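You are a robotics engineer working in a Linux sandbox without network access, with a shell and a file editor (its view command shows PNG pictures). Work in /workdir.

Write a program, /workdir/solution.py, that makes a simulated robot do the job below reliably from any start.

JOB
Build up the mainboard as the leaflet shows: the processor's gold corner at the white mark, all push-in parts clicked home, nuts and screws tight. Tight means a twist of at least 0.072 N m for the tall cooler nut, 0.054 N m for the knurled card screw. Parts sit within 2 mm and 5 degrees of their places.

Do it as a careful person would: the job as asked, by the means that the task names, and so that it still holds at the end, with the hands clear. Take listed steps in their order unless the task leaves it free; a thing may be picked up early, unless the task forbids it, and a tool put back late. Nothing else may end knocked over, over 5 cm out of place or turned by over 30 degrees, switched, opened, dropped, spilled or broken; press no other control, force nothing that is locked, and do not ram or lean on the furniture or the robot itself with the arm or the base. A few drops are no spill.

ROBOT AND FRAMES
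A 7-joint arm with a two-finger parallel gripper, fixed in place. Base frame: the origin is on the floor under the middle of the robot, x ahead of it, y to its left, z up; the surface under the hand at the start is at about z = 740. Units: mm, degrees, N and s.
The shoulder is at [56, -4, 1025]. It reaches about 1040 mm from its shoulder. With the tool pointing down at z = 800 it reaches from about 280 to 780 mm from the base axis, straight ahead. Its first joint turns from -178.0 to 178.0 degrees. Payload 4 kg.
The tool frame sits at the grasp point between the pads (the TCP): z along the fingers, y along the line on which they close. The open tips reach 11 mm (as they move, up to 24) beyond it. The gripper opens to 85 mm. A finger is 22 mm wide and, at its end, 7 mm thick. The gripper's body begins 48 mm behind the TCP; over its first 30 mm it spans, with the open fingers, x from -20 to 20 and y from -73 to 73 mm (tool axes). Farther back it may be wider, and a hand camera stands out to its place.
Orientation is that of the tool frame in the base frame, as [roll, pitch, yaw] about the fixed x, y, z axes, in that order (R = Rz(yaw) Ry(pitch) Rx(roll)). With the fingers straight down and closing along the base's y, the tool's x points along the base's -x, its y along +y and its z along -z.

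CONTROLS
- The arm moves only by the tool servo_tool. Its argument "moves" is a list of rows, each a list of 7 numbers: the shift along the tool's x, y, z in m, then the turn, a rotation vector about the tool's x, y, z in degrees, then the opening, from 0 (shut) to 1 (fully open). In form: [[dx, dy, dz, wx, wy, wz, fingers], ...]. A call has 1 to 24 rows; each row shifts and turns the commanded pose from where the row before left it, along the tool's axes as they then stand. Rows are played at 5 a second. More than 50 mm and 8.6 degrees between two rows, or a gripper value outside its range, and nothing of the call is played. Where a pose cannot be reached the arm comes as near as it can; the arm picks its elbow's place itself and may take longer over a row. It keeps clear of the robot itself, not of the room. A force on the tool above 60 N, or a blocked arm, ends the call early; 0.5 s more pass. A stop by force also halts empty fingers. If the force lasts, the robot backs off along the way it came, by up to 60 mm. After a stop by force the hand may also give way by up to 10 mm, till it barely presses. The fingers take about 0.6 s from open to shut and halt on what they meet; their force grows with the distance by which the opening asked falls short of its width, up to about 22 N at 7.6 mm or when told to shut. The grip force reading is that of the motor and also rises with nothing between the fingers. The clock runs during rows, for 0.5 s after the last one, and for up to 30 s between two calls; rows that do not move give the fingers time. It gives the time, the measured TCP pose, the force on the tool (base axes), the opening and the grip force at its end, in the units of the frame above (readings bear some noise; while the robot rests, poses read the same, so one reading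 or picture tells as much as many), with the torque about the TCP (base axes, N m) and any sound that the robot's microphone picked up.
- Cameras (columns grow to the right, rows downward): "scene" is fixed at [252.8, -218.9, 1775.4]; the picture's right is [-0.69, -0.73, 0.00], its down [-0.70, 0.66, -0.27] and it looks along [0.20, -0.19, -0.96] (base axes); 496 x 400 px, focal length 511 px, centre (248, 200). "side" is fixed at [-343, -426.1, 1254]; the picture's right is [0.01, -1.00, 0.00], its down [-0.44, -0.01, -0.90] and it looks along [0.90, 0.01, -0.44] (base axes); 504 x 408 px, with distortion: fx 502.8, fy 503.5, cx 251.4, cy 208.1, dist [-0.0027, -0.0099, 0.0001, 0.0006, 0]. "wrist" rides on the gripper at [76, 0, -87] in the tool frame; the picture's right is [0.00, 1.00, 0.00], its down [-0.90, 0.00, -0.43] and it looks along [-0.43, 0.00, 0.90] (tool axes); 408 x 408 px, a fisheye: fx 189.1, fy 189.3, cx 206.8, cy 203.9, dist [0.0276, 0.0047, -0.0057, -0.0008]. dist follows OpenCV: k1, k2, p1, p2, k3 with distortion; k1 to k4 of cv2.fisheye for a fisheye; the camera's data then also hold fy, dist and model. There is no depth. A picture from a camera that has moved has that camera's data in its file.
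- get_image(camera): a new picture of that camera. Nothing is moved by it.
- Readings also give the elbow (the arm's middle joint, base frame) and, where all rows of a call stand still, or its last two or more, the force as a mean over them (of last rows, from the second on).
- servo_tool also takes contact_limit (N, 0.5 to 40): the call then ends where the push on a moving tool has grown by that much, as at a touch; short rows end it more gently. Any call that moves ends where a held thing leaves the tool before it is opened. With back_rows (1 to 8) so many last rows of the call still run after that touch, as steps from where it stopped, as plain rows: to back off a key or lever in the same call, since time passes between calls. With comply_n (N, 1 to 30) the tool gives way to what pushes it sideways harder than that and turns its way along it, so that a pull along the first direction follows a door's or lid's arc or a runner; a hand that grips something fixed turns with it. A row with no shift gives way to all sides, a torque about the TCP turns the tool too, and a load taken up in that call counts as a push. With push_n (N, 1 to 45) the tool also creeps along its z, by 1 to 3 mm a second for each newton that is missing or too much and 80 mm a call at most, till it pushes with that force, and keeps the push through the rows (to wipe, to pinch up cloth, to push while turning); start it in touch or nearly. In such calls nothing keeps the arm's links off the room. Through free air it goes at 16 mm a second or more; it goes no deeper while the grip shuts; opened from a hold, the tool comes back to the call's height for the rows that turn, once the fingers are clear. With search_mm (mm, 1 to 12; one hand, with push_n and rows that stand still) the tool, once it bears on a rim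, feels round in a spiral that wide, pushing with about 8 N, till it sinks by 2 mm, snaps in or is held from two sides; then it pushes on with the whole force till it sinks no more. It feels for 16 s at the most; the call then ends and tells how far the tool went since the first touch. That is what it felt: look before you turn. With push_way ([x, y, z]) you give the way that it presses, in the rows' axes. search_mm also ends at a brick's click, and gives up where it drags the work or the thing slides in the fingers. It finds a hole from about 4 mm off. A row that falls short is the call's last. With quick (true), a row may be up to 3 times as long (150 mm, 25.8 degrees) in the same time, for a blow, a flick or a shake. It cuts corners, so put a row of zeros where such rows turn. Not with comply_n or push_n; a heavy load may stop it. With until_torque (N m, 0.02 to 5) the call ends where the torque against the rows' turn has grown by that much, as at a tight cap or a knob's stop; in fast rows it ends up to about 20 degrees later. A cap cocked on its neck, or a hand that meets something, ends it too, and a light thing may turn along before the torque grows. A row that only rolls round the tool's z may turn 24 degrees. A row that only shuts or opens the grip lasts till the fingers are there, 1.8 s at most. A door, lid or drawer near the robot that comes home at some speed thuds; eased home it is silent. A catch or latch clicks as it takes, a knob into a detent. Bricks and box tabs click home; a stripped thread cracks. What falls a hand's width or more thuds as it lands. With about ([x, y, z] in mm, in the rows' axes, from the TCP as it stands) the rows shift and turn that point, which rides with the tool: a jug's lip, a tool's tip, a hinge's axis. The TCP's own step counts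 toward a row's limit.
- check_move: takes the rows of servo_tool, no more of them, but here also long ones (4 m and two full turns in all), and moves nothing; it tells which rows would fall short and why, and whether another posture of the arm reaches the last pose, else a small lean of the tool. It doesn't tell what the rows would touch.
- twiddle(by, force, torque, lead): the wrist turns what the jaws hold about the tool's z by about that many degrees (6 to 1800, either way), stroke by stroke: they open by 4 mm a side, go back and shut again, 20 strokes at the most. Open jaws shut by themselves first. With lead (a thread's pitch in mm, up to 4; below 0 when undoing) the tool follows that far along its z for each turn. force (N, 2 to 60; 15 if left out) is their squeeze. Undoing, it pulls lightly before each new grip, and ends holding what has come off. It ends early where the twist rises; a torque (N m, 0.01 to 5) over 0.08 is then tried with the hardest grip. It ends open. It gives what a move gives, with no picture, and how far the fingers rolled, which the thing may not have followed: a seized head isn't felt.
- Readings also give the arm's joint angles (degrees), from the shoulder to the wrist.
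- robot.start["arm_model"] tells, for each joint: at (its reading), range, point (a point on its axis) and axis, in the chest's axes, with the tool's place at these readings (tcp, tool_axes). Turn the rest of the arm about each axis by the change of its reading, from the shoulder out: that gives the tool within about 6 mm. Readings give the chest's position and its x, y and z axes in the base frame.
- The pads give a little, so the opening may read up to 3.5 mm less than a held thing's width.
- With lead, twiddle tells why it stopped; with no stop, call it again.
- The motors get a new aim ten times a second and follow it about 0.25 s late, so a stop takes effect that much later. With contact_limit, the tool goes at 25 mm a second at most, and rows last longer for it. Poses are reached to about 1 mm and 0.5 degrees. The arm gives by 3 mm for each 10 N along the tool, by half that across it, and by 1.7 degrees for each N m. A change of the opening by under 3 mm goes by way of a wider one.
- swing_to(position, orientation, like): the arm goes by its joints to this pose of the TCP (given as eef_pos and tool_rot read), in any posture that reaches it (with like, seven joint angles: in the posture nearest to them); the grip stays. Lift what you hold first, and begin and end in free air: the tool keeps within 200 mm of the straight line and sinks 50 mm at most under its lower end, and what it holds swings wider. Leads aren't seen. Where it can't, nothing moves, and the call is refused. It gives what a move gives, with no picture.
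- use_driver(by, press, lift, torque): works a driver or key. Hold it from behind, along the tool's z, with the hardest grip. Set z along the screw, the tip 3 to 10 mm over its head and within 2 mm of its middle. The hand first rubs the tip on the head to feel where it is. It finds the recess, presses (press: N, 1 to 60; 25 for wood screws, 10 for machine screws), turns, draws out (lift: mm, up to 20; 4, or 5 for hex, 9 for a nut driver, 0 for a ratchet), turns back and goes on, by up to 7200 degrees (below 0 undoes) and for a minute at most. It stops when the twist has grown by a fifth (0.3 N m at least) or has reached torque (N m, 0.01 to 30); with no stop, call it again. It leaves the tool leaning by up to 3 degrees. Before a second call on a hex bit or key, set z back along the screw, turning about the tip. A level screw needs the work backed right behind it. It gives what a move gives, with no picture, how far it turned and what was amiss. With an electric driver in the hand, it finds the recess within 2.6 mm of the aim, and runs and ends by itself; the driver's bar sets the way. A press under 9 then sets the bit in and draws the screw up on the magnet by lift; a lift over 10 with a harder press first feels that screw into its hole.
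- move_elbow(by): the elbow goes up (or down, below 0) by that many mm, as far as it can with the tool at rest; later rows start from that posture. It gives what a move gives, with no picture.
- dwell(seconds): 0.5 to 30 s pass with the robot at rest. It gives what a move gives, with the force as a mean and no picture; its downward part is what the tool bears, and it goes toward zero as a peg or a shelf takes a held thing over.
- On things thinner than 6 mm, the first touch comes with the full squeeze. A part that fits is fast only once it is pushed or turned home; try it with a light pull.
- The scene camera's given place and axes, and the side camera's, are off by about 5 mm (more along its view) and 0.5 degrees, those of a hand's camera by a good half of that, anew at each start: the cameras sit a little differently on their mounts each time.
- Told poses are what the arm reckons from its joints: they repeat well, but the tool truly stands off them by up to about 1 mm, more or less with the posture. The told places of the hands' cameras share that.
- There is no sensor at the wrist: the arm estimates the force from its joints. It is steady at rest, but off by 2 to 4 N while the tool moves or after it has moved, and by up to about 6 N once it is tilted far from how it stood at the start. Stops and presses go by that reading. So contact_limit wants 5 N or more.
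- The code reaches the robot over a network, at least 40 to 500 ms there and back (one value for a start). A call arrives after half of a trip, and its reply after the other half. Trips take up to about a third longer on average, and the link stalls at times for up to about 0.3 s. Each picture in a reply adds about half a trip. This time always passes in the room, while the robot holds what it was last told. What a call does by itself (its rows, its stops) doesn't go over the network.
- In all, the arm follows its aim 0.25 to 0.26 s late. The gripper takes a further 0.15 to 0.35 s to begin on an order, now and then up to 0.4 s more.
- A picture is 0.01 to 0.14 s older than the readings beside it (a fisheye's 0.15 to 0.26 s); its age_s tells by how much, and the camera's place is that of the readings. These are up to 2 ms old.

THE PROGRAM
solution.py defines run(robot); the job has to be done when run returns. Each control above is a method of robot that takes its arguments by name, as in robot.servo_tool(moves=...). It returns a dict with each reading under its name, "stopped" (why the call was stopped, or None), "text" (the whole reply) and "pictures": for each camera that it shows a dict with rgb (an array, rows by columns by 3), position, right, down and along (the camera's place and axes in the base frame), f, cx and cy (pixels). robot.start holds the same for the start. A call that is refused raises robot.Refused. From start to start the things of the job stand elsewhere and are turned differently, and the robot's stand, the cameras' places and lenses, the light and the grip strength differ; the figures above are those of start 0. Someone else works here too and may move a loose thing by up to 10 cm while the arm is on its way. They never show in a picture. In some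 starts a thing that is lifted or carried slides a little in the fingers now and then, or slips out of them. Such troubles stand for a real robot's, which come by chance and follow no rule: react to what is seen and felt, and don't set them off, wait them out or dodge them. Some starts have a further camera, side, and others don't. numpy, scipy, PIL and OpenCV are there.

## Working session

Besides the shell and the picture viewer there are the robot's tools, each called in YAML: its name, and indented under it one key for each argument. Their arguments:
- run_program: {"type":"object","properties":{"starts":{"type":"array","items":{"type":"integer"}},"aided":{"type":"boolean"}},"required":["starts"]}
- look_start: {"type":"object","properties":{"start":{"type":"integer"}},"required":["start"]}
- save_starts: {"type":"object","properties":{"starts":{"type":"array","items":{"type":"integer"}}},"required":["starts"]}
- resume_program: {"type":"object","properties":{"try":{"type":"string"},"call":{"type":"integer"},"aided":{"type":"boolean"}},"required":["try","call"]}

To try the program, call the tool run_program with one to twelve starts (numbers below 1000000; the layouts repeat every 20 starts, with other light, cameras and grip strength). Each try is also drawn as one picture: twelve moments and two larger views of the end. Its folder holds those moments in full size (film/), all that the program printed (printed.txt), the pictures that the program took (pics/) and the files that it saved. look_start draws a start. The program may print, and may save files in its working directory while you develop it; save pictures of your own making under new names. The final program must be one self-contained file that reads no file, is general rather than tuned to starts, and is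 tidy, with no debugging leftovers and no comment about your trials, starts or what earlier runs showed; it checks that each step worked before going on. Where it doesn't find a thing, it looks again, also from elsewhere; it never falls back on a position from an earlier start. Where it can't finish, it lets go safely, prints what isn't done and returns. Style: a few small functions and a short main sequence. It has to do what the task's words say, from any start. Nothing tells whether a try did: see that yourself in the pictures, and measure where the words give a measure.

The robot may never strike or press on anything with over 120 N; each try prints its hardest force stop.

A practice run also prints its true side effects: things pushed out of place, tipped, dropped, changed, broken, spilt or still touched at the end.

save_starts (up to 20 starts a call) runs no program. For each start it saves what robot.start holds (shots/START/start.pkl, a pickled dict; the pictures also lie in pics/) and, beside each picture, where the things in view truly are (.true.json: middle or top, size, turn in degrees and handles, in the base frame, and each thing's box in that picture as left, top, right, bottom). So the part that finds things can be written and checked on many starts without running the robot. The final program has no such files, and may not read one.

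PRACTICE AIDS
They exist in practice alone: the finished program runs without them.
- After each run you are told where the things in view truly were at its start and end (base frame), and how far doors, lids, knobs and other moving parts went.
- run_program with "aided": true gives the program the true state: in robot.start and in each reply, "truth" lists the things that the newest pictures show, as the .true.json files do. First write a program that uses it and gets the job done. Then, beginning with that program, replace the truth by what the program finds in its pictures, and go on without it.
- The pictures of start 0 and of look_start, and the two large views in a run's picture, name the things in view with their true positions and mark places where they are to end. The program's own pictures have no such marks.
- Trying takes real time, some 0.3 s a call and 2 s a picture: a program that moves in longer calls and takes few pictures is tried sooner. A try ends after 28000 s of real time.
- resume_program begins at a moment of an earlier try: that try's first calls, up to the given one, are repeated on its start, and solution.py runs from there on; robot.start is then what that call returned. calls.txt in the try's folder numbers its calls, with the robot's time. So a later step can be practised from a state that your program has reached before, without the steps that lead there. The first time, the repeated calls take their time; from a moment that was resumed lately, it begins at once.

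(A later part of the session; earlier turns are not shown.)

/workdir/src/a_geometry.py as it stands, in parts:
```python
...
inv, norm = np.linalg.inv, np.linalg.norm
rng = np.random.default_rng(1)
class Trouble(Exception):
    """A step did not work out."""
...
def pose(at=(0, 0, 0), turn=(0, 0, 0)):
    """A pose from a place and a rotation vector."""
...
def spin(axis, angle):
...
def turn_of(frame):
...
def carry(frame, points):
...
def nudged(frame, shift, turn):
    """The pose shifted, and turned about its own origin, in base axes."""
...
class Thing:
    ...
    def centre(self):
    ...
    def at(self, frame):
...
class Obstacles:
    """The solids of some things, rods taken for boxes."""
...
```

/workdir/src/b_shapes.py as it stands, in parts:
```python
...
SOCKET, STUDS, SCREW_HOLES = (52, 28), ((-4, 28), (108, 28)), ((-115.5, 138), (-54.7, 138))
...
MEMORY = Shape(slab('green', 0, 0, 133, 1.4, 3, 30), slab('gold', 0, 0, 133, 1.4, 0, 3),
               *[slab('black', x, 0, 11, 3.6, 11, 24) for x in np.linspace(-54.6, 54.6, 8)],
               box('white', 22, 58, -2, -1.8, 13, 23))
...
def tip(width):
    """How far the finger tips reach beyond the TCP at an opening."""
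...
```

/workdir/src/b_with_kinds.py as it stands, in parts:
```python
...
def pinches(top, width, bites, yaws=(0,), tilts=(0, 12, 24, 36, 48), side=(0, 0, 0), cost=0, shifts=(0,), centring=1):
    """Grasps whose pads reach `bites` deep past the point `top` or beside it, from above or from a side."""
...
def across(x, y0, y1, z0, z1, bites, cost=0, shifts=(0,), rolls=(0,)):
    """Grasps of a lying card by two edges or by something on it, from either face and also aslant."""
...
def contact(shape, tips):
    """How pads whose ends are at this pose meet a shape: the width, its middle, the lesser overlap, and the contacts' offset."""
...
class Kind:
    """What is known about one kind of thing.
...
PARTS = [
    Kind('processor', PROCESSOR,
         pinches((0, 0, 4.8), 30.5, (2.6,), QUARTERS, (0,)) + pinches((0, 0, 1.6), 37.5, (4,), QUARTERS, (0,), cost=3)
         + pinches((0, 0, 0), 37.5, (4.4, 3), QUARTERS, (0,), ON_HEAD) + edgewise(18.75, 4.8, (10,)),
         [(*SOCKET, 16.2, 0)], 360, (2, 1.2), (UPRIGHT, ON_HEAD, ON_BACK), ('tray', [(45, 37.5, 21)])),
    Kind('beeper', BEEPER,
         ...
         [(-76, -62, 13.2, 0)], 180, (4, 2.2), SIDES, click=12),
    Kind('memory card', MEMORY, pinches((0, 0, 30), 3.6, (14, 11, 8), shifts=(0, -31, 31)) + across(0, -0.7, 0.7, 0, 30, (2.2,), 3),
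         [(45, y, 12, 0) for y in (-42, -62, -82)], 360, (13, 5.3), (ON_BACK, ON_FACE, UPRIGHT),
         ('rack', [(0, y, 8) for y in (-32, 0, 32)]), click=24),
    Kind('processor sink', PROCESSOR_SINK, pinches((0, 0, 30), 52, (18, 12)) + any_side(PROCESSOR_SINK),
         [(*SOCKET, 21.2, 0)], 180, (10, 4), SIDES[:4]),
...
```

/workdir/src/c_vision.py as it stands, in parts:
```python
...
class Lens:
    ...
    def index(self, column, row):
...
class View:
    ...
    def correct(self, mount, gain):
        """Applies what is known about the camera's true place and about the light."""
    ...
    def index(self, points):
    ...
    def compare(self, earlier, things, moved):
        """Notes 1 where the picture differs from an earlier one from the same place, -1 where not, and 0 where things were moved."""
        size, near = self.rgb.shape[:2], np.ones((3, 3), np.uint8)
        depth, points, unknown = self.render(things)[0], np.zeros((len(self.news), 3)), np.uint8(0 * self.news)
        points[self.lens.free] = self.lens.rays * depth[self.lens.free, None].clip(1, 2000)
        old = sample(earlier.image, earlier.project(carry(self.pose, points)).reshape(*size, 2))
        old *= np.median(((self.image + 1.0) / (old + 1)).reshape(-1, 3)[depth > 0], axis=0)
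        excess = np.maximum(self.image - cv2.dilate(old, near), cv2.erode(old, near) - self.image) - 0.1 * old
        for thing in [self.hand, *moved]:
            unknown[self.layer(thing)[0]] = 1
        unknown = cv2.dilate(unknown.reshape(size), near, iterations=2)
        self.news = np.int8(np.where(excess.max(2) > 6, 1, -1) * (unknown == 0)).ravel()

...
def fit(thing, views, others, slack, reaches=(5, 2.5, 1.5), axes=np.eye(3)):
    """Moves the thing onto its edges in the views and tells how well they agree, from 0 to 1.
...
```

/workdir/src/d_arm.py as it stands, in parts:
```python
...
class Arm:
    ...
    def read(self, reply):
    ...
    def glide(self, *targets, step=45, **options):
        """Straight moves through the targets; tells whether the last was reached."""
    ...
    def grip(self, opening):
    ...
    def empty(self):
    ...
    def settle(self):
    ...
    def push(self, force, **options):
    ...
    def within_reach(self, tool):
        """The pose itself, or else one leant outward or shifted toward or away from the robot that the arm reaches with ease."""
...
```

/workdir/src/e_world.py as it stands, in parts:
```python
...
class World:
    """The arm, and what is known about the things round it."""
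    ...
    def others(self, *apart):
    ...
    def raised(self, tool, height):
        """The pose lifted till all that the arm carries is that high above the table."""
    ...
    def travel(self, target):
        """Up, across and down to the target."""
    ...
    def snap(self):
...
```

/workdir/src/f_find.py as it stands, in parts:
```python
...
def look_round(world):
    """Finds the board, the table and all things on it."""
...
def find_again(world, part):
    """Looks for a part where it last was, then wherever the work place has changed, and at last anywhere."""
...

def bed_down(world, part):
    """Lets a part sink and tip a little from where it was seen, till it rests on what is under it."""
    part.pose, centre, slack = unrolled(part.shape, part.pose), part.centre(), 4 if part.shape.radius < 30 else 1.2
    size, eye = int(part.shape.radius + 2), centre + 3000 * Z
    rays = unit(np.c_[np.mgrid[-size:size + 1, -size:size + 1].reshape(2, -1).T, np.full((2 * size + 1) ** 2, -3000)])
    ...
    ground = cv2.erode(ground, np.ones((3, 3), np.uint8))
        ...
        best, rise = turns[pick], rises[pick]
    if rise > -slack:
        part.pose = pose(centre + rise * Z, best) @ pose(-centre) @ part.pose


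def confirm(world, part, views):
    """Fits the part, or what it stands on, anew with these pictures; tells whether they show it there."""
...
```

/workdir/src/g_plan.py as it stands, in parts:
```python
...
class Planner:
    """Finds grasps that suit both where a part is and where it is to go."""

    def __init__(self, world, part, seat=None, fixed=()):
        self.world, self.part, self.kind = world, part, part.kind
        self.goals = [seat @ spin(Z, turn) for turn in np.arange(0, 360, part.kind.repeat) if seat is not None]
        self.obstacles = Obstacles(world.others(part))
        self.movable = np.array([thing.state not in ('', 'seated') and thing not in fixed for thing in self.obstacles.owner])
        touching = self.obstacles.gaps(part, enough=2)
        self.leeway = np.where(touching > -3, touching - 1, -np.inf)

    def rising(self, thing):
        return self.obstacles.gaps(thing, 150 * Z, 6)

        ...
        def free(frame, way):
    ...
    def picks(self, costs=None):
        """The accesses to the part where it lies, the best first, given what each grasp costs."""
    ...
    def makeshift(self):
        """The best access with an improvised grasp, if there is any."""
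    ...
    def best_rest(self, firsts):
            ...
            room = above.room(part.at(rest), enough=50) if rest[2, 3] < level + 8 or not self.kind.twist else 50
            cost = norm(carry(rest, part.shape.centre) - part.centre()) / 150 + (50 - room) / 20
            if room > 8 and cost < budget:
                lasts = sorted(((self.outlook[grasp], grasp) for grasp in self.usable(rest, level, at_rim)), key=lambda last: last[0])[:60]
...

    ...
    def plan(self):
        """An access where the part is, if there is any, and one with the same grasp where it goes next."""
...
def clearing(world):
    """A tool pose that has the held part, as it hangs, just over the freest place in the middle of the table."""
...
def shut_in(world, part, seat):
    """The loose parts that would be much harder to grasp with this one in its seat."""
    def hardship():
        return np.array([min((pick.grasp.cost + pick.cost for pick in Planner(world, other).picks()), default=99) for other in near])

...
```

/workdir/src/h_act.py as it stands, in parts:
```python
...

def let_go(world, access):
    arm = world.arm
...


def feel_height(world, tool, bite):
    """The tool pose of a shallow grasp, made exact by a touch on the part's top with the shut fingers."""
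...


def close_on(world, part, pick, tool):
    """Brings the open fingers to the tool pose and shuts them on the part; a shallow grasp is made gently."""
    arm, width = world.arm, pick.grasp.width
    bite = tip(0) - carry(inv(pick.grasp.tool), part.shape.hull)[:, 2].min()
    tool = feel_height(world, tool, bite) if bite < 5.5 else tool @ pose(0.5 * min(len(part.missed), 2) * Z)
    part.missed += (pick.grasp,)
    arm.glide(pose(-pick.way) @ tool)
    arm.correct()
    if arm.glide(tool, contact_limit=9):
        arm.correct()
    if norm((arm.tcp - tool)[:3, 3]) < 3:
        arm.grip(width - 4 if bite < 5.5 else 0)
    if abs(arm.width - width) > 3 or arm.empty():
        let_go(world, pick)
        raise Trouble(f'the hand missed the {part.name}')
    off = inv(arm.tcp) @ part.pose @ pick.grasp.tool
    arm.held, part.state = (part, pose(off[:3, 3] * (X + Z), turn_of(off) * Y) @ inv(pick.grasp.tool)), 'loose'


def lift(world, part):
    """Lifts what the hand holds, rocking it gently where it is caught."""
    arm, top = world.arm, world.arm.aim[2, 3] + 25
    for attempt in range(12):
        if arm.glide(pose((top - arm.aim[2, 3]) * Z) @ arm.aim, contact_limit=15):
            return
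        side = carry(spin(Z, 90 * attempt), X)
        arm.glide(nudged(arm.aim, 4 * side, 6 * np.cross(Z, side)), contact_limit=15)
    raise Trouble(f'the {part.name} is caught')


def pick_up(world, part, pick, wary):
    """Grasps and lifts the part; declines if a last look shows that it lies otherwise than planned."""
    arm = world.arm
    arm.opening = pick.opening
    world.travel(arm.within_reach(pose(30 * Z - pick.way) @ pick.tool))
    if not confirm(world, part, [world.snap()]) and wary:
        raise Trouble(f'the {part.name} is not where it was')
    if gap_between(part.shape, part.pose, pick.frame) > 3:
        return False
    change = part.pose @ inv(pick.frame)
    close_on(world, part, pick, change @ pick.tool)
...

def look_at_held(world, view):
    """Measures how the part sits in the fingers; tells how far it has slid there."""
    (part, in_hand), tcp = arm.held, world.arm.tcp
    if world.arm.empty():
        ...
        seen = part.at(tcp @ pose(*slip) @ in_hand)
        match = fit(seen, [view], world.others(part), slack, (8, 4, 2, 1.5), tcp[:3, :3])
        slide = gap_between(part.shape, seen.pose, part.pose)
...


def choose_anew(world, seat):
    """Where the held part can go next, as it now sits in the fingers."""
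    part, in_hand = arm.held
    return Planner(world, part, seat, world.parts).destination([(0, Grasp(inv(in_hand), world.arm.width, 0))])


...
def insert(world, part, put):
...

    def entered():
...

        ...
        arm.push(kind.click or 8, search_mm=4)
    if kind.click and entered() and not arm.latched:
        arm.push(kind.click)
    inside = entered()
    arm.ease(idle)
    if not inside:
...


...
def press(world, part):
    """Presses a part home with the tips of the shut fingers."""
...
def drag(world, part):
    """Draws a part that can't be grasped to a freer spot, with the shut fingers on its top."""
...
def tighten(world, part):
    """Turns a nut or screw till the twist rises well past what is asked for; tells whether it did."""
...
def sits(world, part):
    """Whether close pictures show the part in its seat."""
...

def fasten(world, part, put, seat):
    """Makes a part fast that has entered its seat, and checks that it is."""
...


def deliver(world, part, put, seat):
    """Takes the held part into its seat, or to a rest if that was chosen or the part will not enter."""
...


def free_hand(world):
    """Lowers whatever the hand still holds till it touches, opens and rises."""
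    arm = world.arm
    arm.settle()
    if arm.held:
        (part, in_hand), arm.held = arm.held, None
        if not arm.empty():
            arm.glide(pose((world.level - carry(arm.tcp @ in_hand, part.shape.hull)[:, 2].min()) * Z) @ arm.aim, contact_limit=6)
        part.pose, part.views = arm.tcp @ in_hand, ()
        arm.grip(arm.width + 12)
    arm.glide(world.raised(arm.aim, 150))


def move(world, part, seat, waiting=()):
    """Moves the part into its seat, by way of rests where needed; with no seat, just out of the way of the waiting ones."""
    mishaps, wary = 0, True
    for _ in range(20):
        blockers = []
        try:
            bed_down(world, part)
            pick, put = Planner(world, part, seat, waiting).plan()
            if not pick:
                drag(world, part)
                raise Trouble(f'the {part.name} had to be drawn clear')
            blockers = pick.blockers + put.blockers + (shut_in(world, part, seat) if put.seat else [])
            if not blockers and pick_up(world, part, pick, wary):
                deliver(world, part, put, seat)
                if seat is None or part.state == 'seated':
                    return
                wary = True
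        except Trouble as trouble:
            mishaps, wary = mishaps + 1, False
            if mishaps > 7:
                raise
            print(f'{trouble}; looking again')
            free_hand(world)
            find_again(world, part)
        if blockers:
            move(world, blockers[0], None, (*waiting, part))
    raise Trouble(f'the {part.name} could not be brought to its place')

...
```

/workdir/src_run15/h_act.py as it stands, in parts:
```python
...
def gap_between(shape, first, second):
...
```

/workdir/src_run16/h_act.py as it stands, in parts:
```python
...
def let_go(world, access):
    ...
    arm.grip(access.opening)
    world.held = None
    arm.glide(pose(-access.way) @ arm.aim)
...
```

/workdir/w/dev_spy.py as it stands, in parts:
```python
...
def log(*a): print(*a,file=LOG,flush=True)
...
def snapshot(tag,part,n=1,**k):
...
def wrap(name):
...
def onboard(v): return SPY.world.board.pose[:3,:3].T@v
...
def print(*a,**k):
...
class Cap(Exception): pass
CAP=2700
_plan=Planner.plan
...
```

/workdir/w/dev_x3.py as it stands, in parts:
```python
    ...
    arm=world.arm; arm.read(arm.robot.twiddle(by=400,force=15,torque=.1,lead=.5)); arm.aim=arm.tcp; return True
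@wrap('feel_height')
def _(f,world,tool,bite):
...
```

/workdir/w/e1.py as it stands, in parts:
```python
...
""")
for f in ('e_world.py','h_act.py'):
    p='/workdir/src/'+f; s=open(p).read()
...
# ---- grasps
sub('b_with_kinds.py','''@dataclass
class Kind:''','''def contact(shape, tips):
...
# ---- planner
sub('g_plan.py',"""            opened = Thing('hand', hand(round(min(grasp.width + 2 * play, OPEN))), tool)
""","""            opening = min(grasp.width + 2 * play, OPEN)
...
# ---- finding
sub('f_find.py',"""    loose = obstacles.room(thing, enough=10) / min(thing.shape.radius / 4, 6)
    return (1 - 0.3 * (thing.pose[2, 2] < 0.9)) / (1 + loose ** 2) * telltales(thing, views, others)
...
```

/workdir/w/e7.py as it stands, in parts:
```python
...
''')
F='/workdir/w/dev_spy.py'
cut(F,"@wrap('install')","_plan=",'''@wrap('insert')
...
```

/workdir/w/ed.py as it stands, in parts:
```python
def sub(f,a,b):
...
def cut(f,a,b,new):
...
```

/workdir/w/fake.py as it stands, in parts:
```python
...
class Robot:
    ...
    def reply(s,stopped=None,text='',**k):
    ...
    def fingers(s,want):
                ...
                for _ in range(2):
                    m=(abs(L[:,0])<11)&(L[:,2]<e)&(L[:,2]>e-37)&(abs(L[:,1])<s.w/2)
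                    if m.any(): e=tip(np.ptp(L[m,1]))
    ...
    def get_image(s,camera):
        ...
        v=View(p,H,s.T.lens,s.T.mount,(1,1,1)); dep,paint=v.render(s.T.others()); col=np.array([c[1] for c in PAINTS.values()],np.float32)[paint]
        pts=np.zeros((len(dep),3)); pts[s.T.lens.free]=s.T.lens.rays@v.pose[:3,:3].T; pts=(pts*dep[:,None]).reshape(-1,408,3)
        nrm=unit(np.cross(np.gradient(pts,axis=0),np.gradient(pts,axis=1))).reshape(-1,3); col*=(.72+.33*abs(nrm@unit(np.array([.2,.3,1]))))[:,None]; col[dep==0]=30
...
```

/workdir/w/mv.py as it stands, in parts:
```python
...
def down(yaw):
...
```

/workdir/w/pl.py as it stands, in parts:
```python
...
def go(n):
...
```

```bash
cd /workdir; grep -h "not where it was" runs/01[2-6]_*/log.txt | sort | uniq -c; python3 w/in2.py 'processor$' 016 2>&1 | cut -c1-220 | head -40; grep -h -A8 "INSTALL processor seat" runs/017_*/log.txt | cut -c1-170 | head -30; sed -n 1,12p w/pl.py | cut -c1-250
```

```text
      6 SAID the chipset sink is not where it was; looking again
      2 SAID the coin cell is not where it was; looking again
      1 SAID the network card is not where it was; looking again
      2 SAID the processor sink is not where it was; looking again
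      6 SAID the regulator sink is not where it was; looking again
      1 SAID the screw is not where it was; looking again
from sv import *
from multiprocessing import Pool
def mkworld(n):
    w,V=calsv(n); R=refs(n)
    for t in [*w.furniture.values(),*w.parts]:
        r=next(r for r in R if r.name==t.name); R.remove(r); t.pose=r.pose
        if t.shape.rod.all(): t.pose=t.pose@spin(Z,np.degrees(np.arctan2(-t.pose[2,0],t.pose[2,1])))
    w.furniture['rack'].shape=RACK
    for k in ('memory card','processor','coin cell'):
        for t,h in zip([t for t in w.parts if t.name==k],homes(w,PART[k])): t.pose=h; t.state='home'
    return w
def sim(w,part,seats,log,chain=()):
```

```bash
cd /workdir; for d in runs/016_start10{0,3,4,6}; do grep -h -A7 "INSTALL processor seat" $d/log.txt | cut -c1-190 | head -8; done; grep -n "pushed out\|out of place\|moved by\|someone\|Someone" -r runs/01[2-6]_*/*.txt | grep -v log.txt | cut -c1-250 | head; sed -n 12,40p w/pl.py | cut -c1-260
```

```text
INSTALL processor seat tool at [51.9 28.  41.8] z [0.0, 0.01, -1.0]
   #275 t532 servo_tool 1 {'contact_limit': 6} [52.1 27.7 42.6] F [ 0.4 -1.4  2.1] Tz 0.0 w 30.9 j3 -5 stopped in row 1: contact
   #276 t533 dwell 0  [52.1 27.7 42.7] F [ 0.1 -0.9  2. ] Tz 0.01 w 30.9 j3 -5 
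entered True
   #277 t535 servo_tool 3  [52.  27.8 42.6] F [ 1. -1.  1.] Tz -0.08 w 42.4 j3 -5 
   #278 t536 servo_tool 1  [52.  27.8 77.8] F [ 1.4 -1.9  0.5] Tz -0.14 w 42.4 j3 -5 
   #279 t540 servo_tool 15  [ 20.6  31.9 110.9] F [ 0.9 -0.6  1.6] Tz -0.1 w 42.4 j3 7 
   #280 t541 dwell 0  [ 20.4  32.  110.5] F [ 0.2 -1.3  1. ] Tz -0.13 w 42.4 j3 7 
INSTALL processor seat tool at [52.  28.1 42.3] z [0.0, 0.0, -1.0]
   #218 t409 servo_tool 1 {'contact_limit': 6} [52.1 27.9 42.5] F [-0.2 -0.3  1.3] Tz 0.07 w 30.8 j3 -6 stopped in row 1: contact
   #219 t410 dwell 0  [52.1 27.9 42.5] F [ 0.  -0.2 -0.3] Tz 0.02 w 30.8 j3 -6 
entered True
   #220 t412 servo_tool 3  [52.1 27.9 42.5] F [-0.1  0.1 -0.3] Tz 0.01 w 42.3 j3 -6 
   #221 t412 servo_tool 1  [52.1 27.9 77.6] F [1.6 0.4 0.1] Tz 0.14 w 42.0 j3 -6 
   #222 t416 servo_tool 15  [ 21.   31.  111.6] F [ 1.9 -1.8 -0.1] Tz 0.33 w 42.3 j3 3 
   #223 t417 dwell 0  [ 20.7  31.2 111.6] F [ 2.5 -1.2 -0.9] Tz 0.33 w 42.3 j3 3 
INSTALL processor seat tool at [52.  27.8 42. ] z [0.0, 0.0, -1.0]
   #311 t666 servo_tool 1 {'contact_limit': 6} [52.3 28.2 42.6] F [ 0.1 -1.9 -1.1] Tz -0.07 w 30.8 j3 6 stopped in row 1: contact
   #312 t668 dwell 0  [52.2 28.1 42.6] F [ 0.1 -1.8 -1.4] Tz -0.07 w 30.8 j3 6 
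entered True
   #313 t670 servo_tool 3  [52.2 28.1 42.7] F [-0.3 -1.8  0. ] Tz -0.05 w 42.5 j3 6 
   #314 t671 servo_tool 1  [51.8 27.7 78.4] F [-0.2 -1.2 -1.4] Tz 0.0 w 42.5 j3 6 
   #315 t674 servo_tool 7  [ 20.   23.9 110.6] F [ 0.3 -1.4  0.8] Tz 0.24 w 42.5 j3 -9 
   #316 t675 dwell 0  [ 19.9  24.  110.8] F [ 0.4 -1.3  0.8] Tz 0.27 w 42.5 j3 -9 
def sim(w,part,seats,log,chain=()):
    for k in range(7):
        bed_down(w,part); t0=time.time(); pick,put=Planner(w,part,seats,chain).plan(); dt=time.time()-t0
        bl=pick.blockers+put.blockers+(shut_in(w,part,seats) if put.seat else [])
        if bl:
            log.append(f'[{part.name[:4]} blocked by {bl[0].name[:4]}]'); sim(w,bl[0],None,log,(*chain,part)); continue
        seat=put.seat; part.pose=put.frame; c=pick.cost+put.cost+pick.grasp.cost
        if not seat or c>7 or dt>5:
            log.append(f"{part.name[:4]}{'>seat' if seat else '>%d,%d'%tuple(carry(inv(w.board.pose),part.centre())[:2])} c{pick.cost:.0f}+{put.cost:.0f}+{pick.grasp.cost:.0f}"+(f' t{dt:.0f}' if dt>2 else '')+(' slide' if pick.out else ''))
        part.state='seated' if seat else 'loose'
        if seat or seats is None: return
    raise Trouble('loop '+part.name)
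def why(w,part,frame=None,seat=False):
    import collections
    pl=Planner(w,part); C=collections.Counter(); frame=part.pose if frame is None else frame; O=pl.obstacles
    def worst(g): g=np.where(pl.movable,9,g); k=g.argmin(); return O.owner[k].name+str(k-list(O.owner).index(O.owner[k])),g[k]
    for g in part.kind.grasps:
        tool=w.arm.eased(frame@g.tool,7)[0]
        if tool[2,2]>.2: continue
        closed=Thing('',hand(round(g.width)),tool); op=Thing('',hand(round(min(g.width+6,85))),tool)
        if w.arm.posture(tool)[0] is None: r='reach'
        elif worst(O.gaps(closed))[1]<-.3: r='closed '+worst(O.gaps(closed))[0]
        elif pl.access(frame,g,seat=seat): r='OK'
        elif pl.access(frame,g,trapped=True): r='trapped'
        elif Obstacles([part.at(frame)]).room(op,-40*tool[:3,2])<1: r='self'
        elif worst(O.gaps(op,-40*tool[:3,2]))[1]<-.3: r='open '+worst(O.gaps(op,-40*tool[:3,2]))[0]
        else: r='other'
        C[r]+=1
    return dict(C)
```

```bash
cd /workdir; cat > w/e2.py <<'EOF'
from ed import *
H='h_act.py'
cut(H,'def bed_down(world, part):','def let_go','')
cut(H,'def feel_height','def look_at_held','''def close_on(world, part, pick, tool):
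    """Brings the open fingers to the tool pose and shuts them on the part; on a low one, with their tips pressed down."""
    arm, grasp = world.arm, pick.grasp
    lacking = 4.7 - contact(part.shape, grasp.tool @ pose(tip(grasp.width) * Z))[2] + 0.5 * min(len(part.missed), 2)
    part.missed += (grasp,)
    arm.glide(pose(-pick.way) @ tool)
    arm.correct()
    if arm.glide(tool, contact_limit=9):
        arm.correct()
    if norm((arm.tcp - tool)[:3, 3]) < 3:
        if lacking > 0.3:
            arm.grip(min(grasp.width + 3.5, pick.opening))
            arm.glide(tool @ pose(min(lacking, 3) * Z))
        arm.grip(0)
    if arm.empty() or abs(arm.width - grasp.width) > (3 if grasp in part.kind.grasps else 10):
        let_go(world, pick)
        raise Trouble(f'the hand missed the {part.name}')
    off = inv(arm.tcp) @ part.pose @ grasp.tool
    arm.held, part.state = (part, pose(off[:3, 3] * (X + Z), turn_of(off) * Y) @ inv(grasp.tool)), 'loose'


def lift(arm):
    """Raises the hand a little, rocking it gently where it is caught; tells whether it came free."""
    top = arm.aim[2, 3] + 25
    for attempt in range(12):
        if arm.glide(pose((top - arm.aim[2, 3]) * Z) @ arm.aim, contact_limit=15) or not arm.reply['stopped']:
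            return True
        side = carry(spin(Z, 90 * attempt), X)
        arm.glide(nudged(arm.aim, 4 * side, 6 * np.cross(Z, side)), contact_limit=15)
    return False


def pick_up(world, part, pick, wary):
    """Grasps and lifts the part; declines if a last look shows that it lies otherwise than planned."""
    arm = world.arm
    arm.opening = pick.opening
    world.travel(arm.within_reach(pose(30 * Z - pick.way) @ pick.tool))
    if not confirm(world, part, [world.snap()]) and wary:
        raise Trouble(f'the {part.name} is not where it was')
    bed_down(world, part)
    if gap_between(part.shape, part.pose, pick.frame) > 3:
        return False
    change = part.pose @ inv(pick.frame)
    close_on(world, part, pick, change @ pick.tool)
    for tool in pick.out:
        arm.glide(change @ tool, contact_limit=20)
    if not lift(arm):
        raise Trouble(f'the {part.name} is caught')
    if not arm.empty():
        part.missed = part.sought = ()
    return True


''')
cut(H,'    (part, in_hand), tcp = arm.held, world.arm.tcp','        match = fit(seen, [view]','''    arm, tcp, (part, in_hand) = world.arm, world.arm.tcp, world.arm.held
    if arm.empty():
        raise Trouble(f'the {part.name} is no longer in the hand')
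    part.pose, tries = tcp @ in_hand, []
    sideways, outward, pivot = (4, 0.5, 0.5) if np.ptp(carry(in_hand, part.shape.hull)[:, 2]) < 7 else (1.5, 4, 8)
    for attempt in range(12):
        slip = rng.normal(size=(2, 3)) * ((4, 0, outward), (0, pivot, 0)) * (attempt > 1)
        slack = (sideways, 0.3, outward, 0.5, pivot, 0.5) if attempt else (0.6, 0.3, 0.45, 0.5, pivot / 5, 0.5)
        seen = part.at(tcp @ pose(*slip) @ in_hand)
''')
sub(H,'''    part, in_hand = arm.held
    return Planner''','''    part, in_hand = world.arm.held
    return Planner''')
sub(H,'''    if kind.click and entered() and not arm.latched:
        arm.push(kind.click)
    inside = entered()
''','''    if kind.click and entered() and not arm.latched:
        arm.push(max(kind.click, 20))
    inside = arm.latched if 0 < kind.click < 20 else entered()
''')
cut(H,'def fasten(','def deliver','''def is_home(world, part):
    """Whether a part that stands in its seat is home; one that has yet to click is pressed."""
    if part.kind.click and not world.arm.latched:
        press(world, part)
    return world.arm.latched if part.kind.click else sits(world, part)


def fasten(world, part, put, seat):
    """Makes a part fast that has entered its seat, and checks that it is."""
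    part.pose, part.views = seat, ()
    tight = part.kind.twist and tighten(world, part)
    let_go(world, put)
    if not (tight if part.kind.twist else is_home(world, part)):
        raise Trouble(f'the {part.name} did not go home')
    part.state = 'seated'


def fell_into_seat(world, part, seat):
    """Whether a part that needs no turning has come to lie in its seat by itself, and is home there."""
    gaps = [gap_between(part.shape, part.pose, goal) for goal in Planner(world, part, seat).goals]
    if min(gaps, default=99) < 3 and not part.kind.twist and not part.missed and is_home(world, part):
        part.pose, part.state = seat, 'seated'
    return part.state == 'seated'


''')
cut(H,'def free_hand(',None,'''def free_hand(world):
    """Lowers whatever the hand still holds till it touches, opens and rises."""
    arm, held = world.arm, world.arm.held
    arm.held = None
    arm.settle()
    if held:
        part, in_hand = held
        if not arm.empty():
            arm.glide(pose((world.level - carry(arm.tcp @ in_hand, part.shape.hull)[:, 2].min()) * Z) @ arm.aim, contact_limit=6)
        part.pose, part.views = arm.tcp @ in_hand, ()
        arm.grip(arm.width + 12)
    lift(arm)
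    arm.glide(world.raised(arm.aim, 150))


def rescue(world, part):
    """Brings a part that lies awkwardly to a free place with any grasp at all, or else draws it clear."""
    pick = Planner(world, part, fixed=world.parts).makeshift()
    if not pick:
        drag(world, part)
    elif pick_up(world, part, pick, False):
        world.travel(clearing(world))
    raise Trouble(f'the {part.name} lay awkwardly')


def move(world, part, seat, waiting=()):
    """Moves the part into its seat, by way of rests where needed; with no seat, just out of the way of the waiting ones."""
    mishaps, wary, world.arm.latched = 0, True, False
    for _ in range(30):
        blockers = []
        try:
            if mishaps and fell_into_seat(world, part, seat):
                return
            bed_down(world, part)
            pick, put = Planner(world, part, seat, waiting).plan()
            if not pick or len(part.missed) > 1 and mishaps % 2 == 0:
                rescue(world, part)
            blockers = pick.blockers + put.blockers + (shut_in(world, part, seat) if put.seat else [])
            if not blockers and pick_up(world, part, pick, wary):
                deliver(world, part, put, seat)
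                if seat is None or part.state == 'seated':
                    return
                wary = True
        except Trouble as trouble:
            mishaps, wary = mishaps + 1, False
            if mishaps > 12:
                raise
            print(f'{trouble}; looking again')
            free_hand(world)
            find_again(world, part)
        if blockers:
            move(world, blockers[0], None, (*waiting, part))
    raise Trouble(f'the {part.name} could not be brought to its place')


def run(robot):
    world = World(robot)
    try:
        look_round(world)
        for part, (x, y, z, yaw) in zip(world.parts, [seat for kind in PARTS for seat in kind.seats]):
            move(world, part, world.board.pose @ pose((x, y, z), yaw * Z))
    except (Trouble, robot.Refused) as trouble:
        print(f'Stopped: {trouble}. Not done:', ', '.join(part.name for part in world.parts if part.state != 'seated'))
    free_hand(world)
''')
sub('b_with_kinds.py','[(*SOCKET, 16.2, 0)], 360, (2, 1.2)','[(*SOCKET, 16.2, 0)], 360, (3, 1.9)')
sub('f_find.py','    if rise > -slack:','    if -slack < rise < 0.75 * slack:')
G='g_plan.py'
sub(G,'''        self.obstacles = Obstacles(world.others(part))
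''','''        self.obstacles, self.shunned = Obstacles(world.others(part)), [part, *fixed] if seat is None and len(fixed) < 9 else []
''')
sub(G,'''            cost = norm(carry(rest, part.shape.centre) - part.centre()) / 150 + (50 - room) / 20
''','''            distances = [norm(carry(rest, part.shape.centre) - thing.centre()) for thing in (part, *self.shunned)]
            cost = distances[0] / 150 + (50 - room) / 20 + sum(max(200 - distance, 0) for distance in distances[1:]) / 20
''')
EOF
cd w; python3 e2.py; sed -i 's/world\.held/world.arm.held/g' dev_spy.py dev_x3.py; python3 - <<'EOF'
import re
for f in ('dev_spy.py','dev_x3.py'):
    s=open(f).read(); i=s.index("@wrap('feel_height')"); j=s.find("@wrap(",i+5); s=s[:i]+(s[j:] if j>0 else ''); open(f,'w').write(s)
EOF
cat lib.py | cut -c1-200 | head -30; tail -12 pl.py | cut -c1-200; cat mem.py | cut -c1-200
```

```text
import glob,pickle,sys,time
for _f in sorted(glob.glob('/workdir/src/[a-y]_*.py')): exec(compile(open(_f).read(),_f,'exec'))
from cam import save
from mos import tile
from truth import things as truth_things
np.set_printoptions(precision=2,suppress=True,linewidth=170)
def load(f): return pickle.load(open(f,'rb'))
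def mkview(p):
    t,R=p['tcp']; T=pose(t); T[:3,:3]=R
    return View(p,Thing('hand',hand(round(p['grip'])),T),Lens(p),np.eye(4),(1,1.09,1.23))
def draw(view,things,centre,w,px=400,others=(),hand=True):
    centre=np.asarray(centre,float)
    d=unit(centre-view.eye); up=-view.pose[:3,1]; ex=unit(np.cross(d,up)); ey=np.cross(ex,d)
    u,v=np.meshgrid((np.arange(px)+.5)/px*w-w/2,w/2-(np.arange(px)+.5)/px*w)
    im=sample(view.image,view.project(centre+u[...,None]*ex+v[...,None]*ey))
    im=(255*(im/255).clip(0,1)**.75).astype(np.uint8)
    for t in things:
        e=find_edges(view,t,[o for o in [*things,*others] if o is not t],1.5)
        r=e.points-view.eye; r=r*(norm(centre-view.eye)/(r@d))[:,None]+view.eye-centre
        wt=e.match(np.zeros(len(r)),.7)[1] if len(r) else []
        for q,k in zip(r,wt):
            cv2.circle(im,(int((q@ex/w+.5)*px),int((.5-q@ey/w)*px)),1,(0,255,0) if k>.3 else (255,0,255),-1)
    return im
def over(view,things,scale=1):
    im=cv2.resize((255*(view.image/255).clip(0,1)**.75).astype(np.uint8)[:320],None,fx=scale,fy=scale,interpolation=cv2.INTER_CUBIC)
    for t in things:
        e=find_edges(view,t,[o for o in things if o is not t],1.5)
        wt=e.match(np.zeros(len(e.points)),.7)[1] if len(e.points) else []
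        for q,k in zip(((view.project(e.points)+.5)*scale).astype(int),wt):
            if q[1]<len(im): im[q[1],q[0]]=(0,255,0) if k>.3 else (255,0,255)
    return dict(C)
def go(n):
    w=mkworld(n); log=[]; t0=time.time()
    for kind in PARTS:
        for part,(x,y,z,yaw) in zip([p for p in w.parts if p.kind is kind],kind.seats):
            seat=w.board.pose@P(x,y,z,yaw)
            try: sim(w,part,seat,log)
            except Trouble as e: log.append('!!!'+str(e)+str(part.pose[2,:3].round(1))+str({k:v for k,v in why(w,part).items() if k[:2]!='cl' or 'table' in k})); part.pose=seat; part.state='seated'
    return f'{n} ({time.time()-t0:.0f}s): '+'; '.join(log)
if __name__=='__main__':
    with Pool(2) as p:
        for r in p.imap(go,[int(a) for a in sys.argv[1:]] or range(20)): print(r,flush=True)
import resource,sys,os
sys.argv=['fake.py',sys.argv[1]]
exec(open('/workdir/w/fake.py').read().split("if __name__")[0])
print('base',rss())
R=Robot(int(sys.argv[1])); print('robot',rss())
def wrap(n):
    f=getattr(lib,n)
    def g(*a,**k):
        r=f(*a,**k); print(n,rss(),flush=True); return r
    setattr(lib,n,g)
for n in('find_board','calibrate','measure_table','find_furniture','search','take_stock'): wrap(n)
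w=lib.World(R); lib.look_round(w)
```

```bash
cd /workdir; cat > w/e3.py <<'EOF'
from ed import *
H,G='h_act.py','g_plan.py'
cut(G,'    """Finds grasps that suit both','        touching = ','''    """Finds grasps that suit both where a part is and where it is to go.

    Loose parts count as blockers that can be moved only if `waiting` is given: the parts that wait for this one to make way."""

    def __init__(self, world, part, seat=None, waiting=None):
        self.world, self.part, self.kind = world, part, part.kind
        self.goals = [seat @ spin(Z, turn) for turn in np.arange(0, 360, part.kind.repeat) if seat is not None]
        self.obstacles, self.shunned = Obstacles(world.others(part)), [part, *waiting] if waiting else []
        self.movable = np.array([waiting is not None and thing not in waiting and thing.state not in ('', 'seated')
                                 for thing in self.obstacles.owner])
''')
sub(G,'Planner(world, other).picks()','Planner(world, other, waiting=()).picks()')
s=open('/workdir/src/'+H).read().replace(', fixed=world.parts)',')').replace('seat, world.parts)','seat)'); open('/workdir/src/'+H,'w').write(s)
cut(H,'def fell_into_seat','def deliver','''def fell_into_seat(world, part, seat):
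    """Whether a part that needs no turning has come to lie in its seat by itself, and is home there."""
    seen = part.pose
    goals = [goal for goal in Planner(world, part, seat).goals if gap_between(part.shape, seen, goal) < 3]
    if goals and not part.kind.twist and not part.missed:
        part.pose = goals[0]
        part.pose, part.state = (seat, 'seated') if is_home(world, part) else (seen, 'loose')
    return part.state == 'seated'


''')
EOF
cd w; python3 e3.py; export OMP_NUM_THREADS=1 OPENBLAS_NUM_THREADS=1; sed -i 's/pl=Planner(w,part);/pl=Planner(w,part,waiting=());/' pl.py; time python3 pl.py 2>&1 | cut -c1-420
```

```text
0 (25s): [beep blocked by netw]; netw>439,-208 c0+0+1; scre>483,-173 c1+1+2
1 (23s): beep>170,54 c1+2+2 t3; [fan blocked by netw]; netw>-330,-210 c0+0+1; [netw blocked by grap]; grap>241,-209 c0+2+0; scre>265,-178 c4+2+2 t3; scre>231,-178 c0+1+2 t2
2 (26s): [proc blocked by grap]; grap>410,-211 c1+0+0; netw>231,-211 c0+0+1; scre>177,38 c0+0+2
3 (15s): netw>-330,-202 c0+1+1 t3; [netw blocked by grap]; grap>345,-203 c1+0+5 slide
4 (28s): [proc blocked by grap]; grap>354,-211 c0+0+3; [beep blocked by netw]; netw>-336,-209 c0+1+2
5 (23s): [beep blocked by grap]; grap>323,-208 c0+2+0 t2; netw>-312,-210 c2+1+1
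6 (30s): [proc blocked by grap]; grap>501,-214 c2+0+12 t2; netw>-330,-210 c0+2+1
7 (25s): netw>-323,-212 c0+0+1; [netw blocked by grap]; grap>258,-211 c2+0+2
8 (33s): [beep blocked by netw]; netw>282,-206 c0+2+1; grap>-312,-206 c1+0+1 t3
9 (15s): memo>seat c5+1+3; netw>215,-208 c0+1+3 slide; grap>242,-208 c1+0+2 t3
10 (39s): netw>-265,-217 c0+0+6; [netw blocked by grap]; grap>318,-214 c4+4+8 t7 slide
11 (17s): [coin blocked by netw]; netw>423,-202 c1+1+1; grap>-295,-205 c2+0+0
12 (21s): [proc blocked by grap]; grap>483,-214 c8+0+3; netw>-322,-213 c0+2+1
13 (28s): [beep blocked by grap]; [grap blocked by netw]; netw>433,-208 c1+0+1; grap>472,-99 c0+0+0; grap>473,-208 c0+0+0
14 (22s): [proc blocked by netw]; netw>267,-208 c0+0+1
15 (25s): [coin blocked by grap]; grap>-285,-212 c1+0+2; grap>393,-212 c1+0+0 t4; scre>230,-136 c1+0+2
16 (22s): [proc blocked by grap]; grap>417,-205 c1+0+2; netw>-330,-204 c2+1+2 t2
17 (14s): [proc blocked by grap]; grap>456,-204 c2+0+0; netw>-324,-203 c0+0+1
18 (18s): [fan blocked by grap]; grap>260,-211 c0+0+0; netw>-358,-187 c4+1+6 t2; netw>-338,-212 c2+1+1
19 (15s): [proc blocked by netw]; netw>-252,-211 c0+1+0; grap>-298,-211 c10+0+2
real	4m7.186s
user	8m6.043s
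sys	0m0.261s
```

```bash
cd /workdir/w; export OMP_NUM_THREADS=1 OPENBLAS_NUM_THREADS=1; sed -i 's/pts=(pts\*dep\[:,None\])/pts=(pts*np.float32(dep)[:,None])/' fake.py; (timeout 560 python3 fake.py 3 slip=beeper,memory_card dev_spy.py > /tmp/f3.txt 2>&1 &) ; timeout 560 python3 fake.py 11 slip=processor,nut move=fan dev_spy.py > /tmp/f11.txt 2>&1; sleep 15; cut -c1-170 /tmp/f3.txt | tail -40;  cut -c1-170 /tmp/f11.txt | tail -40
```

```text
   !! t259 hand in processor0 by 1.4 tcp [306.9 -18.3  44.5]
/src/h_act.py", line 291, in run
    move(world, part, world.board.pose @ pose((x, y, z), yaw * Z))
    ~~~~^^^^^^^^^^^^^^^^^^^^^^^^^^^^^^^^^^^^^^^^^^^^^^^^^^^^^^^^^^
  File "/workdir/src/h_act.py", line 270, in move
    deliver(world, part, put, seat)
    ~~~~~~~^^^^^^^^^^^^^^^^^^^^^^^^
  File "/workdir/src/h_act.py", line 222, in deliver
    put = bring_over(world, put, seat)
  File "/workdir/src/h_act.py", line 94, in bring_over
    arm, part = world.arm, arm.held[0]
                           ^^^
UnboundLocalError: cannot access local variable 'arm' where it is not associated with a value

t262
sim 262 s, real 63 s
/workdir/src/c_vision.py:49: RuntimeWarning: invalid value encountered in divide
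  cosine, scale = z / distance, self.scale[0]
   ** fan now at [-349.3  -39.3   24.7] [-1.  0.  0.]
   !! t229 hand in processor0 by 1.8 tcp [299.7 -35.   44.2]
   t231 processor put down 21.0 over the table [0. 0. 1.]
the hand missed the processor; looking again
   t264 processor put down 21.0 over the table [0. 0. 1.]
the hand missed the processor; looking again
   ** processor now at [364.5 -36.5   2.4] [ 0.  0. -1.]
the processor slipped out of the hand; looking again
/src/h_act.py", line 291, in run
    move(world, part, world.board.pose @ pose((x, y, z), yaw * Z))
    ~~~~^^^^^^^^^^^^^^^^^^^^^^^^^^^^^^^^^^^^^^^^^^^^^^^^^^^^^^^^^^
  File "/workdir/src/h_act.py", line 270, in move
    deliver(world, part, put, seat)
    ~~~~~~~^^^^^^^^^^^^^^^^^^^^^^^^
  File "/workdir/src/h_act.py", line 222, in deliver
    put = bring_over(world, put, seat)
  File "/workdir/src/h_act.py", line 94, in bring_over
    arm, part = world.arm, arm.held[0]
                           ^^^
UnboundLocalError: cannot access local variable 'arm' where it is not associated with a value

t414
sim 414 s, real 92 s
```

```bash
cd /workdir/w; export OMP_NUM_THREADS=1 OPENBLAS_NUM_THREADS=1; python3 - <<'EOF'
from ed import *
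sub('h_act.py','arm, part = world.arm, arm.held[0]','arm, part = world.arm, world.arm.held[0]')
sub('c_vision.py','np.zeros((len(self.news), 3))','np.ones((len(self.news), 3))')
sub('/workdir/w/fake.py','m=(abs(L[:,0])<11)&(L[:,2]<e)&','m=(abs(L[:,0])<11)&(L[:,2]<e-2.2*(p.name=="processor" and s.w<36))&')
EOF
python3 -m pyflakes --version 2>&1 | head -1; (timeout 560 python3 fake.py 3 slip=beeper,memory_card dev_spy.py > /tmp/f3.txt 2>&1 &) ; timeout 560 python3 fake.py 11 slip=processor,nut move=fan dev_spy.py > /tmp/f11.txt 2>&1; sleep 15; cut -c1-170 /tmp/f3.txt | tail -40;  cut -c1-170 /tmp/f11.txt | tail -40
```

```text
python3.13: No module named pyflakes
the regulator sink did not stay where it was put; looking again
   t1041 regulator sink put down -0.0 over the table [-0.  1.  0.]
the regulator sink did not stay where it was put; looking again
   t1085 regulator sink put down -0.1 over the table [-0. -0. -1.]
the regulator sink did not stay where it was put; looking again
   t1138 regulator sink put down -0.1 over the table [-0.  1.  0.]
the regulator sink did not stay where it was put; looking again
   t1246 regulator sink put down 0.4 over the table [-0. -0. -1.]
the regulator sink did not stay where it was put; looking again
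   t1328 regulator sink put down -0.0 over the table [-0.  1.  0.]
the regulator sink did not stay where it was put; looking again
   t1411 regulator sink released at [-0.   0.1 -0.4] tilt 0.3 yaw 0.2
   t1439 chipset sink put down -0.2 over the table [ 0. -1. -0.]
the chipset sink did not stay where it was put; looking again
   t1505 chipset sink released at [ 0.1 -0.  -0.3] tilt 1.2 yaw 89.9
   !! t1514 memory card in rack1 by 4.0 tcp [258.4  87.6  48.9]
   ** memory card now at [ 391.2 -148.3    1.9] [ 0. -1.  0.]
the memory card slipped out of the hand; looking again
   !! t1630 hand in table0 by 2.7 tcp [ 391.5 -148.1   21.3]
   t1640 memory card put down -0.1 over the table [-0. -1. -0.]
   t1687 memory card released at [ 0.3 -0.1 -0.4] tilt 0.3 yaw 0.0
   t1723 memory card released at [ 0.4  0.3 -0.2] tilt 0.7 yaw 0.0
   !! t1723 hand in memory card0 by 2.4 tcp [ 44.5 -61.7  55.4]
   t1760 memory card released at [ 0.4  0.3 -0.2] tilt 0.5 yaw -0.2
the processor sink is not where it was; looking again
   t1816 processor sink released at [ 0.2  0.1 -0.4] tilt 0.1 yaw -0.1
the processor sink did not go home; looking again
   t1977 processor sink released at [ 0.2  0.1 -0.2] tilt 0.1 yaw -0.0
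the processor sink did not go home; looking again
   t2138 processor sink released at [ 0.2  0.1 -0.2] tilt 0.1 yaw -0.0
the processor sink did not go home; looking again
   t2300 processor sink released at [ 0.2  0.1 -0.2] tilt 0.1 yaw 0.0
the processor sink did not go home; looking again
   t2461 processor sink released at [ 0.2  0.1 -0.2] tilt 0.1 yaw -0.0
the processor sink did not go home; looking again
   t2622 processor sink released at [ 0.3  0.2 -0.2] tilt 0.2 yaw -0.0
the processor sink did not go home; looking again
CAP; not done: ['processor sink', 'nut', 'nut', 'fan', 'network card', 'graphics card', 'screw', 'screw']
t2701
sim 2701 s, real 355 s
   t908 regulator sink put down 0.0 over the table [ 0. -1. -0.]
the regulator sink did not stay where it was put; looking again
   t1013 regulator sink put down 1.2 over the table [-0.  0. -1.]
the regulator sink did not stay where it was put; looking again
   t1096 regulator sink put down 0.2 over the table [ 0. -1.  0.]
the regulator sink did not stay where it was put; looking again
   t1180 regulator sink released at [-0.   0.1 -0.2] tilt 0.7 yaw -0.1
   t1217 chipset sink put down 0.3 over the table [-1. -0. -0.]
   !! t1254 chipset sink in board18 by 5.3 tcp [-66.5 -62.   37. ]
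   t1296 chipset sink put down 0.2 over the table [ 0. -0. -1.]
the chipset sink did not stay where it was put; looking again
   t1370 chipset sink put down 0.3 over the table [-1.  0.  0.]
   t1407 chipset sink released at [-0.  -0.1 -0.2] tilt 0.6 yaw 0.1
   !! t1417 memory card in rack3 by 4.0 tcp [270.9 101.6  48.4]
   t1431 memory card released at [ 0.3  0.1 -0. ] tilt 0.3 yaw -180.0
   t1467 memory card released at [ 0.2  0.1 -0.2] tilt 0.1 yaw -180.0
   !! t1467 hand in memory card0 by 1.9 tcp [ 44.6 -62.   55.5]
   t1503 memory card released at [ 0.2  0.  -0.1] tilt 0.3 yaw -180.0
the processor sink is not where it was; looking again
   t1558 processor sink released at [ 0.2  0.1 -0.2] tilt 0.1 yaw 0.0
the processor sink did not go home; looking again
   t1696 processor sink released at [ 0.2 -0.  -0.4] tilt 0.2 yaw 0.1
the processor sink did not go home; looking again
   t1833 processor sink released at [ 0.2  0.  -0. ] tilt 0.2 yaw 0.1
the processor sink did not go home; looking again
   t1967 processor sink released at [ 0.2 -0.  -0. ] tilt 0.2 yaw 0.1
the processor sink did not go home; looking again
   t2104 processor sink released at [ 0.2 -0.  -0.4] tilt 0.1 yaw 0.1
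the processor sink did not go home; looking again
   t2242 processor sink released at [ 0.2 -0.1 -0.4] tilt 0.2 yaw 0.1
the processor sink did not go home; looking again
   t2380 processor sink released at [ 0.2 -0.1 -0. ] tilt 0.2 yaw 0.1
the processor sink did not go home; looking again
   t2513 processor sink released at [ 0.2 -0.1 -0.5] tilt 0.2 yaw 0.1
the processor sink did not go home; looking again
   t2647 processor sink released at [ 0.2 -0.1 -0. ] tilt 0.2 yaw 0.1
the processor sink did not go home; looking again
CAP; not done: ['processor sink', 'nut', 'nut', 'fan', 'network card', 'graphics card', 'screw', 'screw']
t2700
sim 2700 s, real 471 s
```

```bash
cd /workdir/w; python3 - <<'EOF'
from ed import *
s=open('/workdir/src/b_with_kinds.py').read()
if '(14, 11, 8)' in s:
    sub('b_with_kinds.py',"""    Kind('memory card', MEMORY, pinches((0, 0, 30), 3.6, (14, 11, 8), shifts=(0, -31, 31)) + across(0, -0.7, 0.7, 0, 30, (2.2,), 3),
""","""    Kind('memory card', MEMORY,
         pinches((0, 0, 30), 3.6, (14, 11), shifts=(0, -31, 31)) + pinches((0, 0, 30), 3.6, (8,), cost=5, shifts=(0, -31, 31))
         + across(0, -0.7, 0.7, 0, 30, (2.2,), 3),
""")
EOF
sed -i 's/^CAP=2700/CAP=3200/' dev_spy.py; grep -n "rescue\|makeshift" dev_spy.py; cat >> dev_spy.py <<'EOF'
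@wrap('rescue')
def _(f,world,part):
    log('RESCUE',part.name,carry(inv(world.board.pose),part.centre()),part.pose[2,:3].round(2).tolist()); snapshot('rescue',part,0); f(world,part)
@wrap('close_on')
def _(f,world,part,pick,tool):
    log('CLOSE',part.name,'w%.1f'%pick.grasp.width,'overlap %.1f'%contact(part.shape,pick.grasp.tool@pose(tip(pick.grasp.width)*Z))[2],'at',carry(inv(world.board.pose),tool[:3,3]),'z',onboard(tool[:3,2]).round(2).tolist(),'y',onboard(tool[:3,1]).round(2).tolist()); f(world,part,pick,tool)
EOF
export OMP_NUM_THREADS=1 OPENBLAS_NUM_THREADS=1
cat > ov.py <<'EOF'
from lib import *
import collections
for k in PARTS:
    C=collections.Counter((round(g.width,1),round(float(contact(k.shape,g.tool@pose(tip(g.width)*Z))[0])),round(min(5,float(contact(k.shape,g.tool@pose(tip(g.width)*Z))[2])))) for g in k.grasps)
    print(k.name,{a:b for a,b in C.items() if a[2]<5 or abs(a[0]-a[1])>1.5})
EOF
python3 ov.py | cut -c1-900
```

```text
processor {(30.5, 30, 3): 4, (37.5, 38, 4): 8, (37.5, 38, 3): 4}
beeper {(12, 12, 4): 228, (12, 12, 3): 104, (12, 12, 2): 48, (12, 12, 1): 14, (14.5, 14, 4): 24, (14.5, 14, 3): 12}
coin cell {(20, 20, 4): 32, (20, 20, 3): 32, (3.2, 3, 4): 16}
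regulator sink {}
chipset sink {}
memory card {(3.6, 4, 3): 24, (3.6, 4, 4): 24, (3.6, 4, 2): 30, (3.6, 4, 1): 12, (3.6, 1, 5): 6, (3.6, 2, 5): 2, (3.6, 3, 1): 4, (np.float64(30.0), 30, 2): 28}
processor sink {(52, 55, 2): 4, (52, 55, 5): 4, (52, 55, 1): 4, (np.float64(52.0), 55, 4): 4, (np.float64(30.0), 34, 5): 8, (np.float64(76.0), 132, 5): 12}
nut {(15.7, 16, 4): 106, (15.7, 16, 3): 44, (15.7, 16, 1): 8, (15.7, 16, 2): 20, (15.7, 15, 1): 8, (37.9, 38, 4): 24, (37.9, 38, 2): 12, (37.9, 38, 3): 12}
fan {(50, 49, 4): 8}
network card {(1.6, 18, 5): 2, (1.6, 18, 2): 2, (np.float64(64.0), 64, 2): 12, (np.float64(64.0), 64, 4): 4, (np.float64(64.0), 64, 3): 4, (np.float64(64.0), 1, 5): 4, (18, 18, 4): 12, (np.float64(54.5), 54, 3): 13, (np.float64(54.5), 55, 3): 3, (np.float64(54.5), 54, 2): 54, (np.float64(54.5), 55, 2): 6, (np.float64(54.5), 64, 3): 2, (np.float64(54.5), 54, 4): 9, (np.float64(54.5), 64, 1): 8, (np.float64(54.5), 64, 2): 2, (np.float64(54.5), 64, 5): 4, (np.float64(54.5), 55, 4): 3, (np.float64(49.8), 50, 3): 30, (np.float64(49.8), 60, 5): 12, (np.float64(49.8), 60, 2): 18, (np.float64(49.8), 50, 2): 82, (np.float64(49.8), 64, 1): 4, (np.float64(49.8), 60, 4): 8, (np.float64(49.8), 57, 1): 2, (np.float64(49.8), 60, 3): 8, (np.float64(49.8), 62, 1): 8, (np.float64(49.8), 59, 2): 6, (np.float64(49.8), 63, 1): 2, (np.float64(49.8), 51, 2): 6, (np.float64(49.8), 50, 4): 14, (np.float64(49.8),
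graphics card {(1.6, 12, 1): 2, (1.6, 2, 0): 2, (1.6, 18, 5): 2, (1.6, 18, 2): 2, (np.float64(64.0), 64, 2): 12, (np.float64(64.0), 64, 4): 4, (np.float64(64.0), 64, 3): 4, (np.float64(64.0), 1, 5): 4, (18, 18, 4): 12, (12.8, 13, 4): 4, (np.float64(64.5), 64, 3): 24, (np.float64(64.5), 64, 4): 56, (np.float64(64.5), 64, 2): 88, (np.float64(58.9), 61, 5): 106, (np.float64(58.9), 60, 3): 56, (np.float64(58.9), 61, 3): 18, (np.float64(58.9), 61, 2): 34, (np.float64(58.9), 60, 2): 84, (np.float64(58.9), 61, 4): 14, (np.float64(58.9), 60, 4): 42, (np.float64(58.9), 60, 1): 4, (np.float64(58.9), 61, 1): 2, (np.float64(63.1), 63, 3): 90, (np.float64(63.1), 63, 2): 134, (np.float64(63.1), 63, 4): 70, (np.float64(54.5), 54, 3): 28, (np.float64(54.5), 55, 3): 2, (np.float64(54.5), 54, 4): 23, (np.float64(54.5), 64, 3): 2, (np.float64(54.5), 54, 2): 46, (np.float64(54.5), 62, 1): 2, (np.float64(54.
screw {(12.8, 13, 4): 70, (12.8, 13, 3): 56, (12.8, 13, 2): 32, (12.8, 12, 1): 4, (12.8, 13, 1): 18, (22, 22, 3): 52, (22, 15, 2): 24, (22, 22, 2): 14, (22, 22, 1): 36, (22, 15, 1): 12, (22, 15, 3): 12, (22, 22, 4): 12}
```

```bash
cd /workdir/w; python3 - <<'EOF'
from ed import *
sub('h_act.py','if lacking > 0.3:','if part.kind.thin and lacking > 0.3:')
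sub('h_act.py','on a low one, with their tips pressed down','on a thin one, with their tips pressed down')
EOF
cd ..; python3 w/build.py w/dev_spy.py; python3 -c "
import ast,sys; ast.parse(open('solution.py').read())"; cp -r src src_run18
```

```text
(no output)
```

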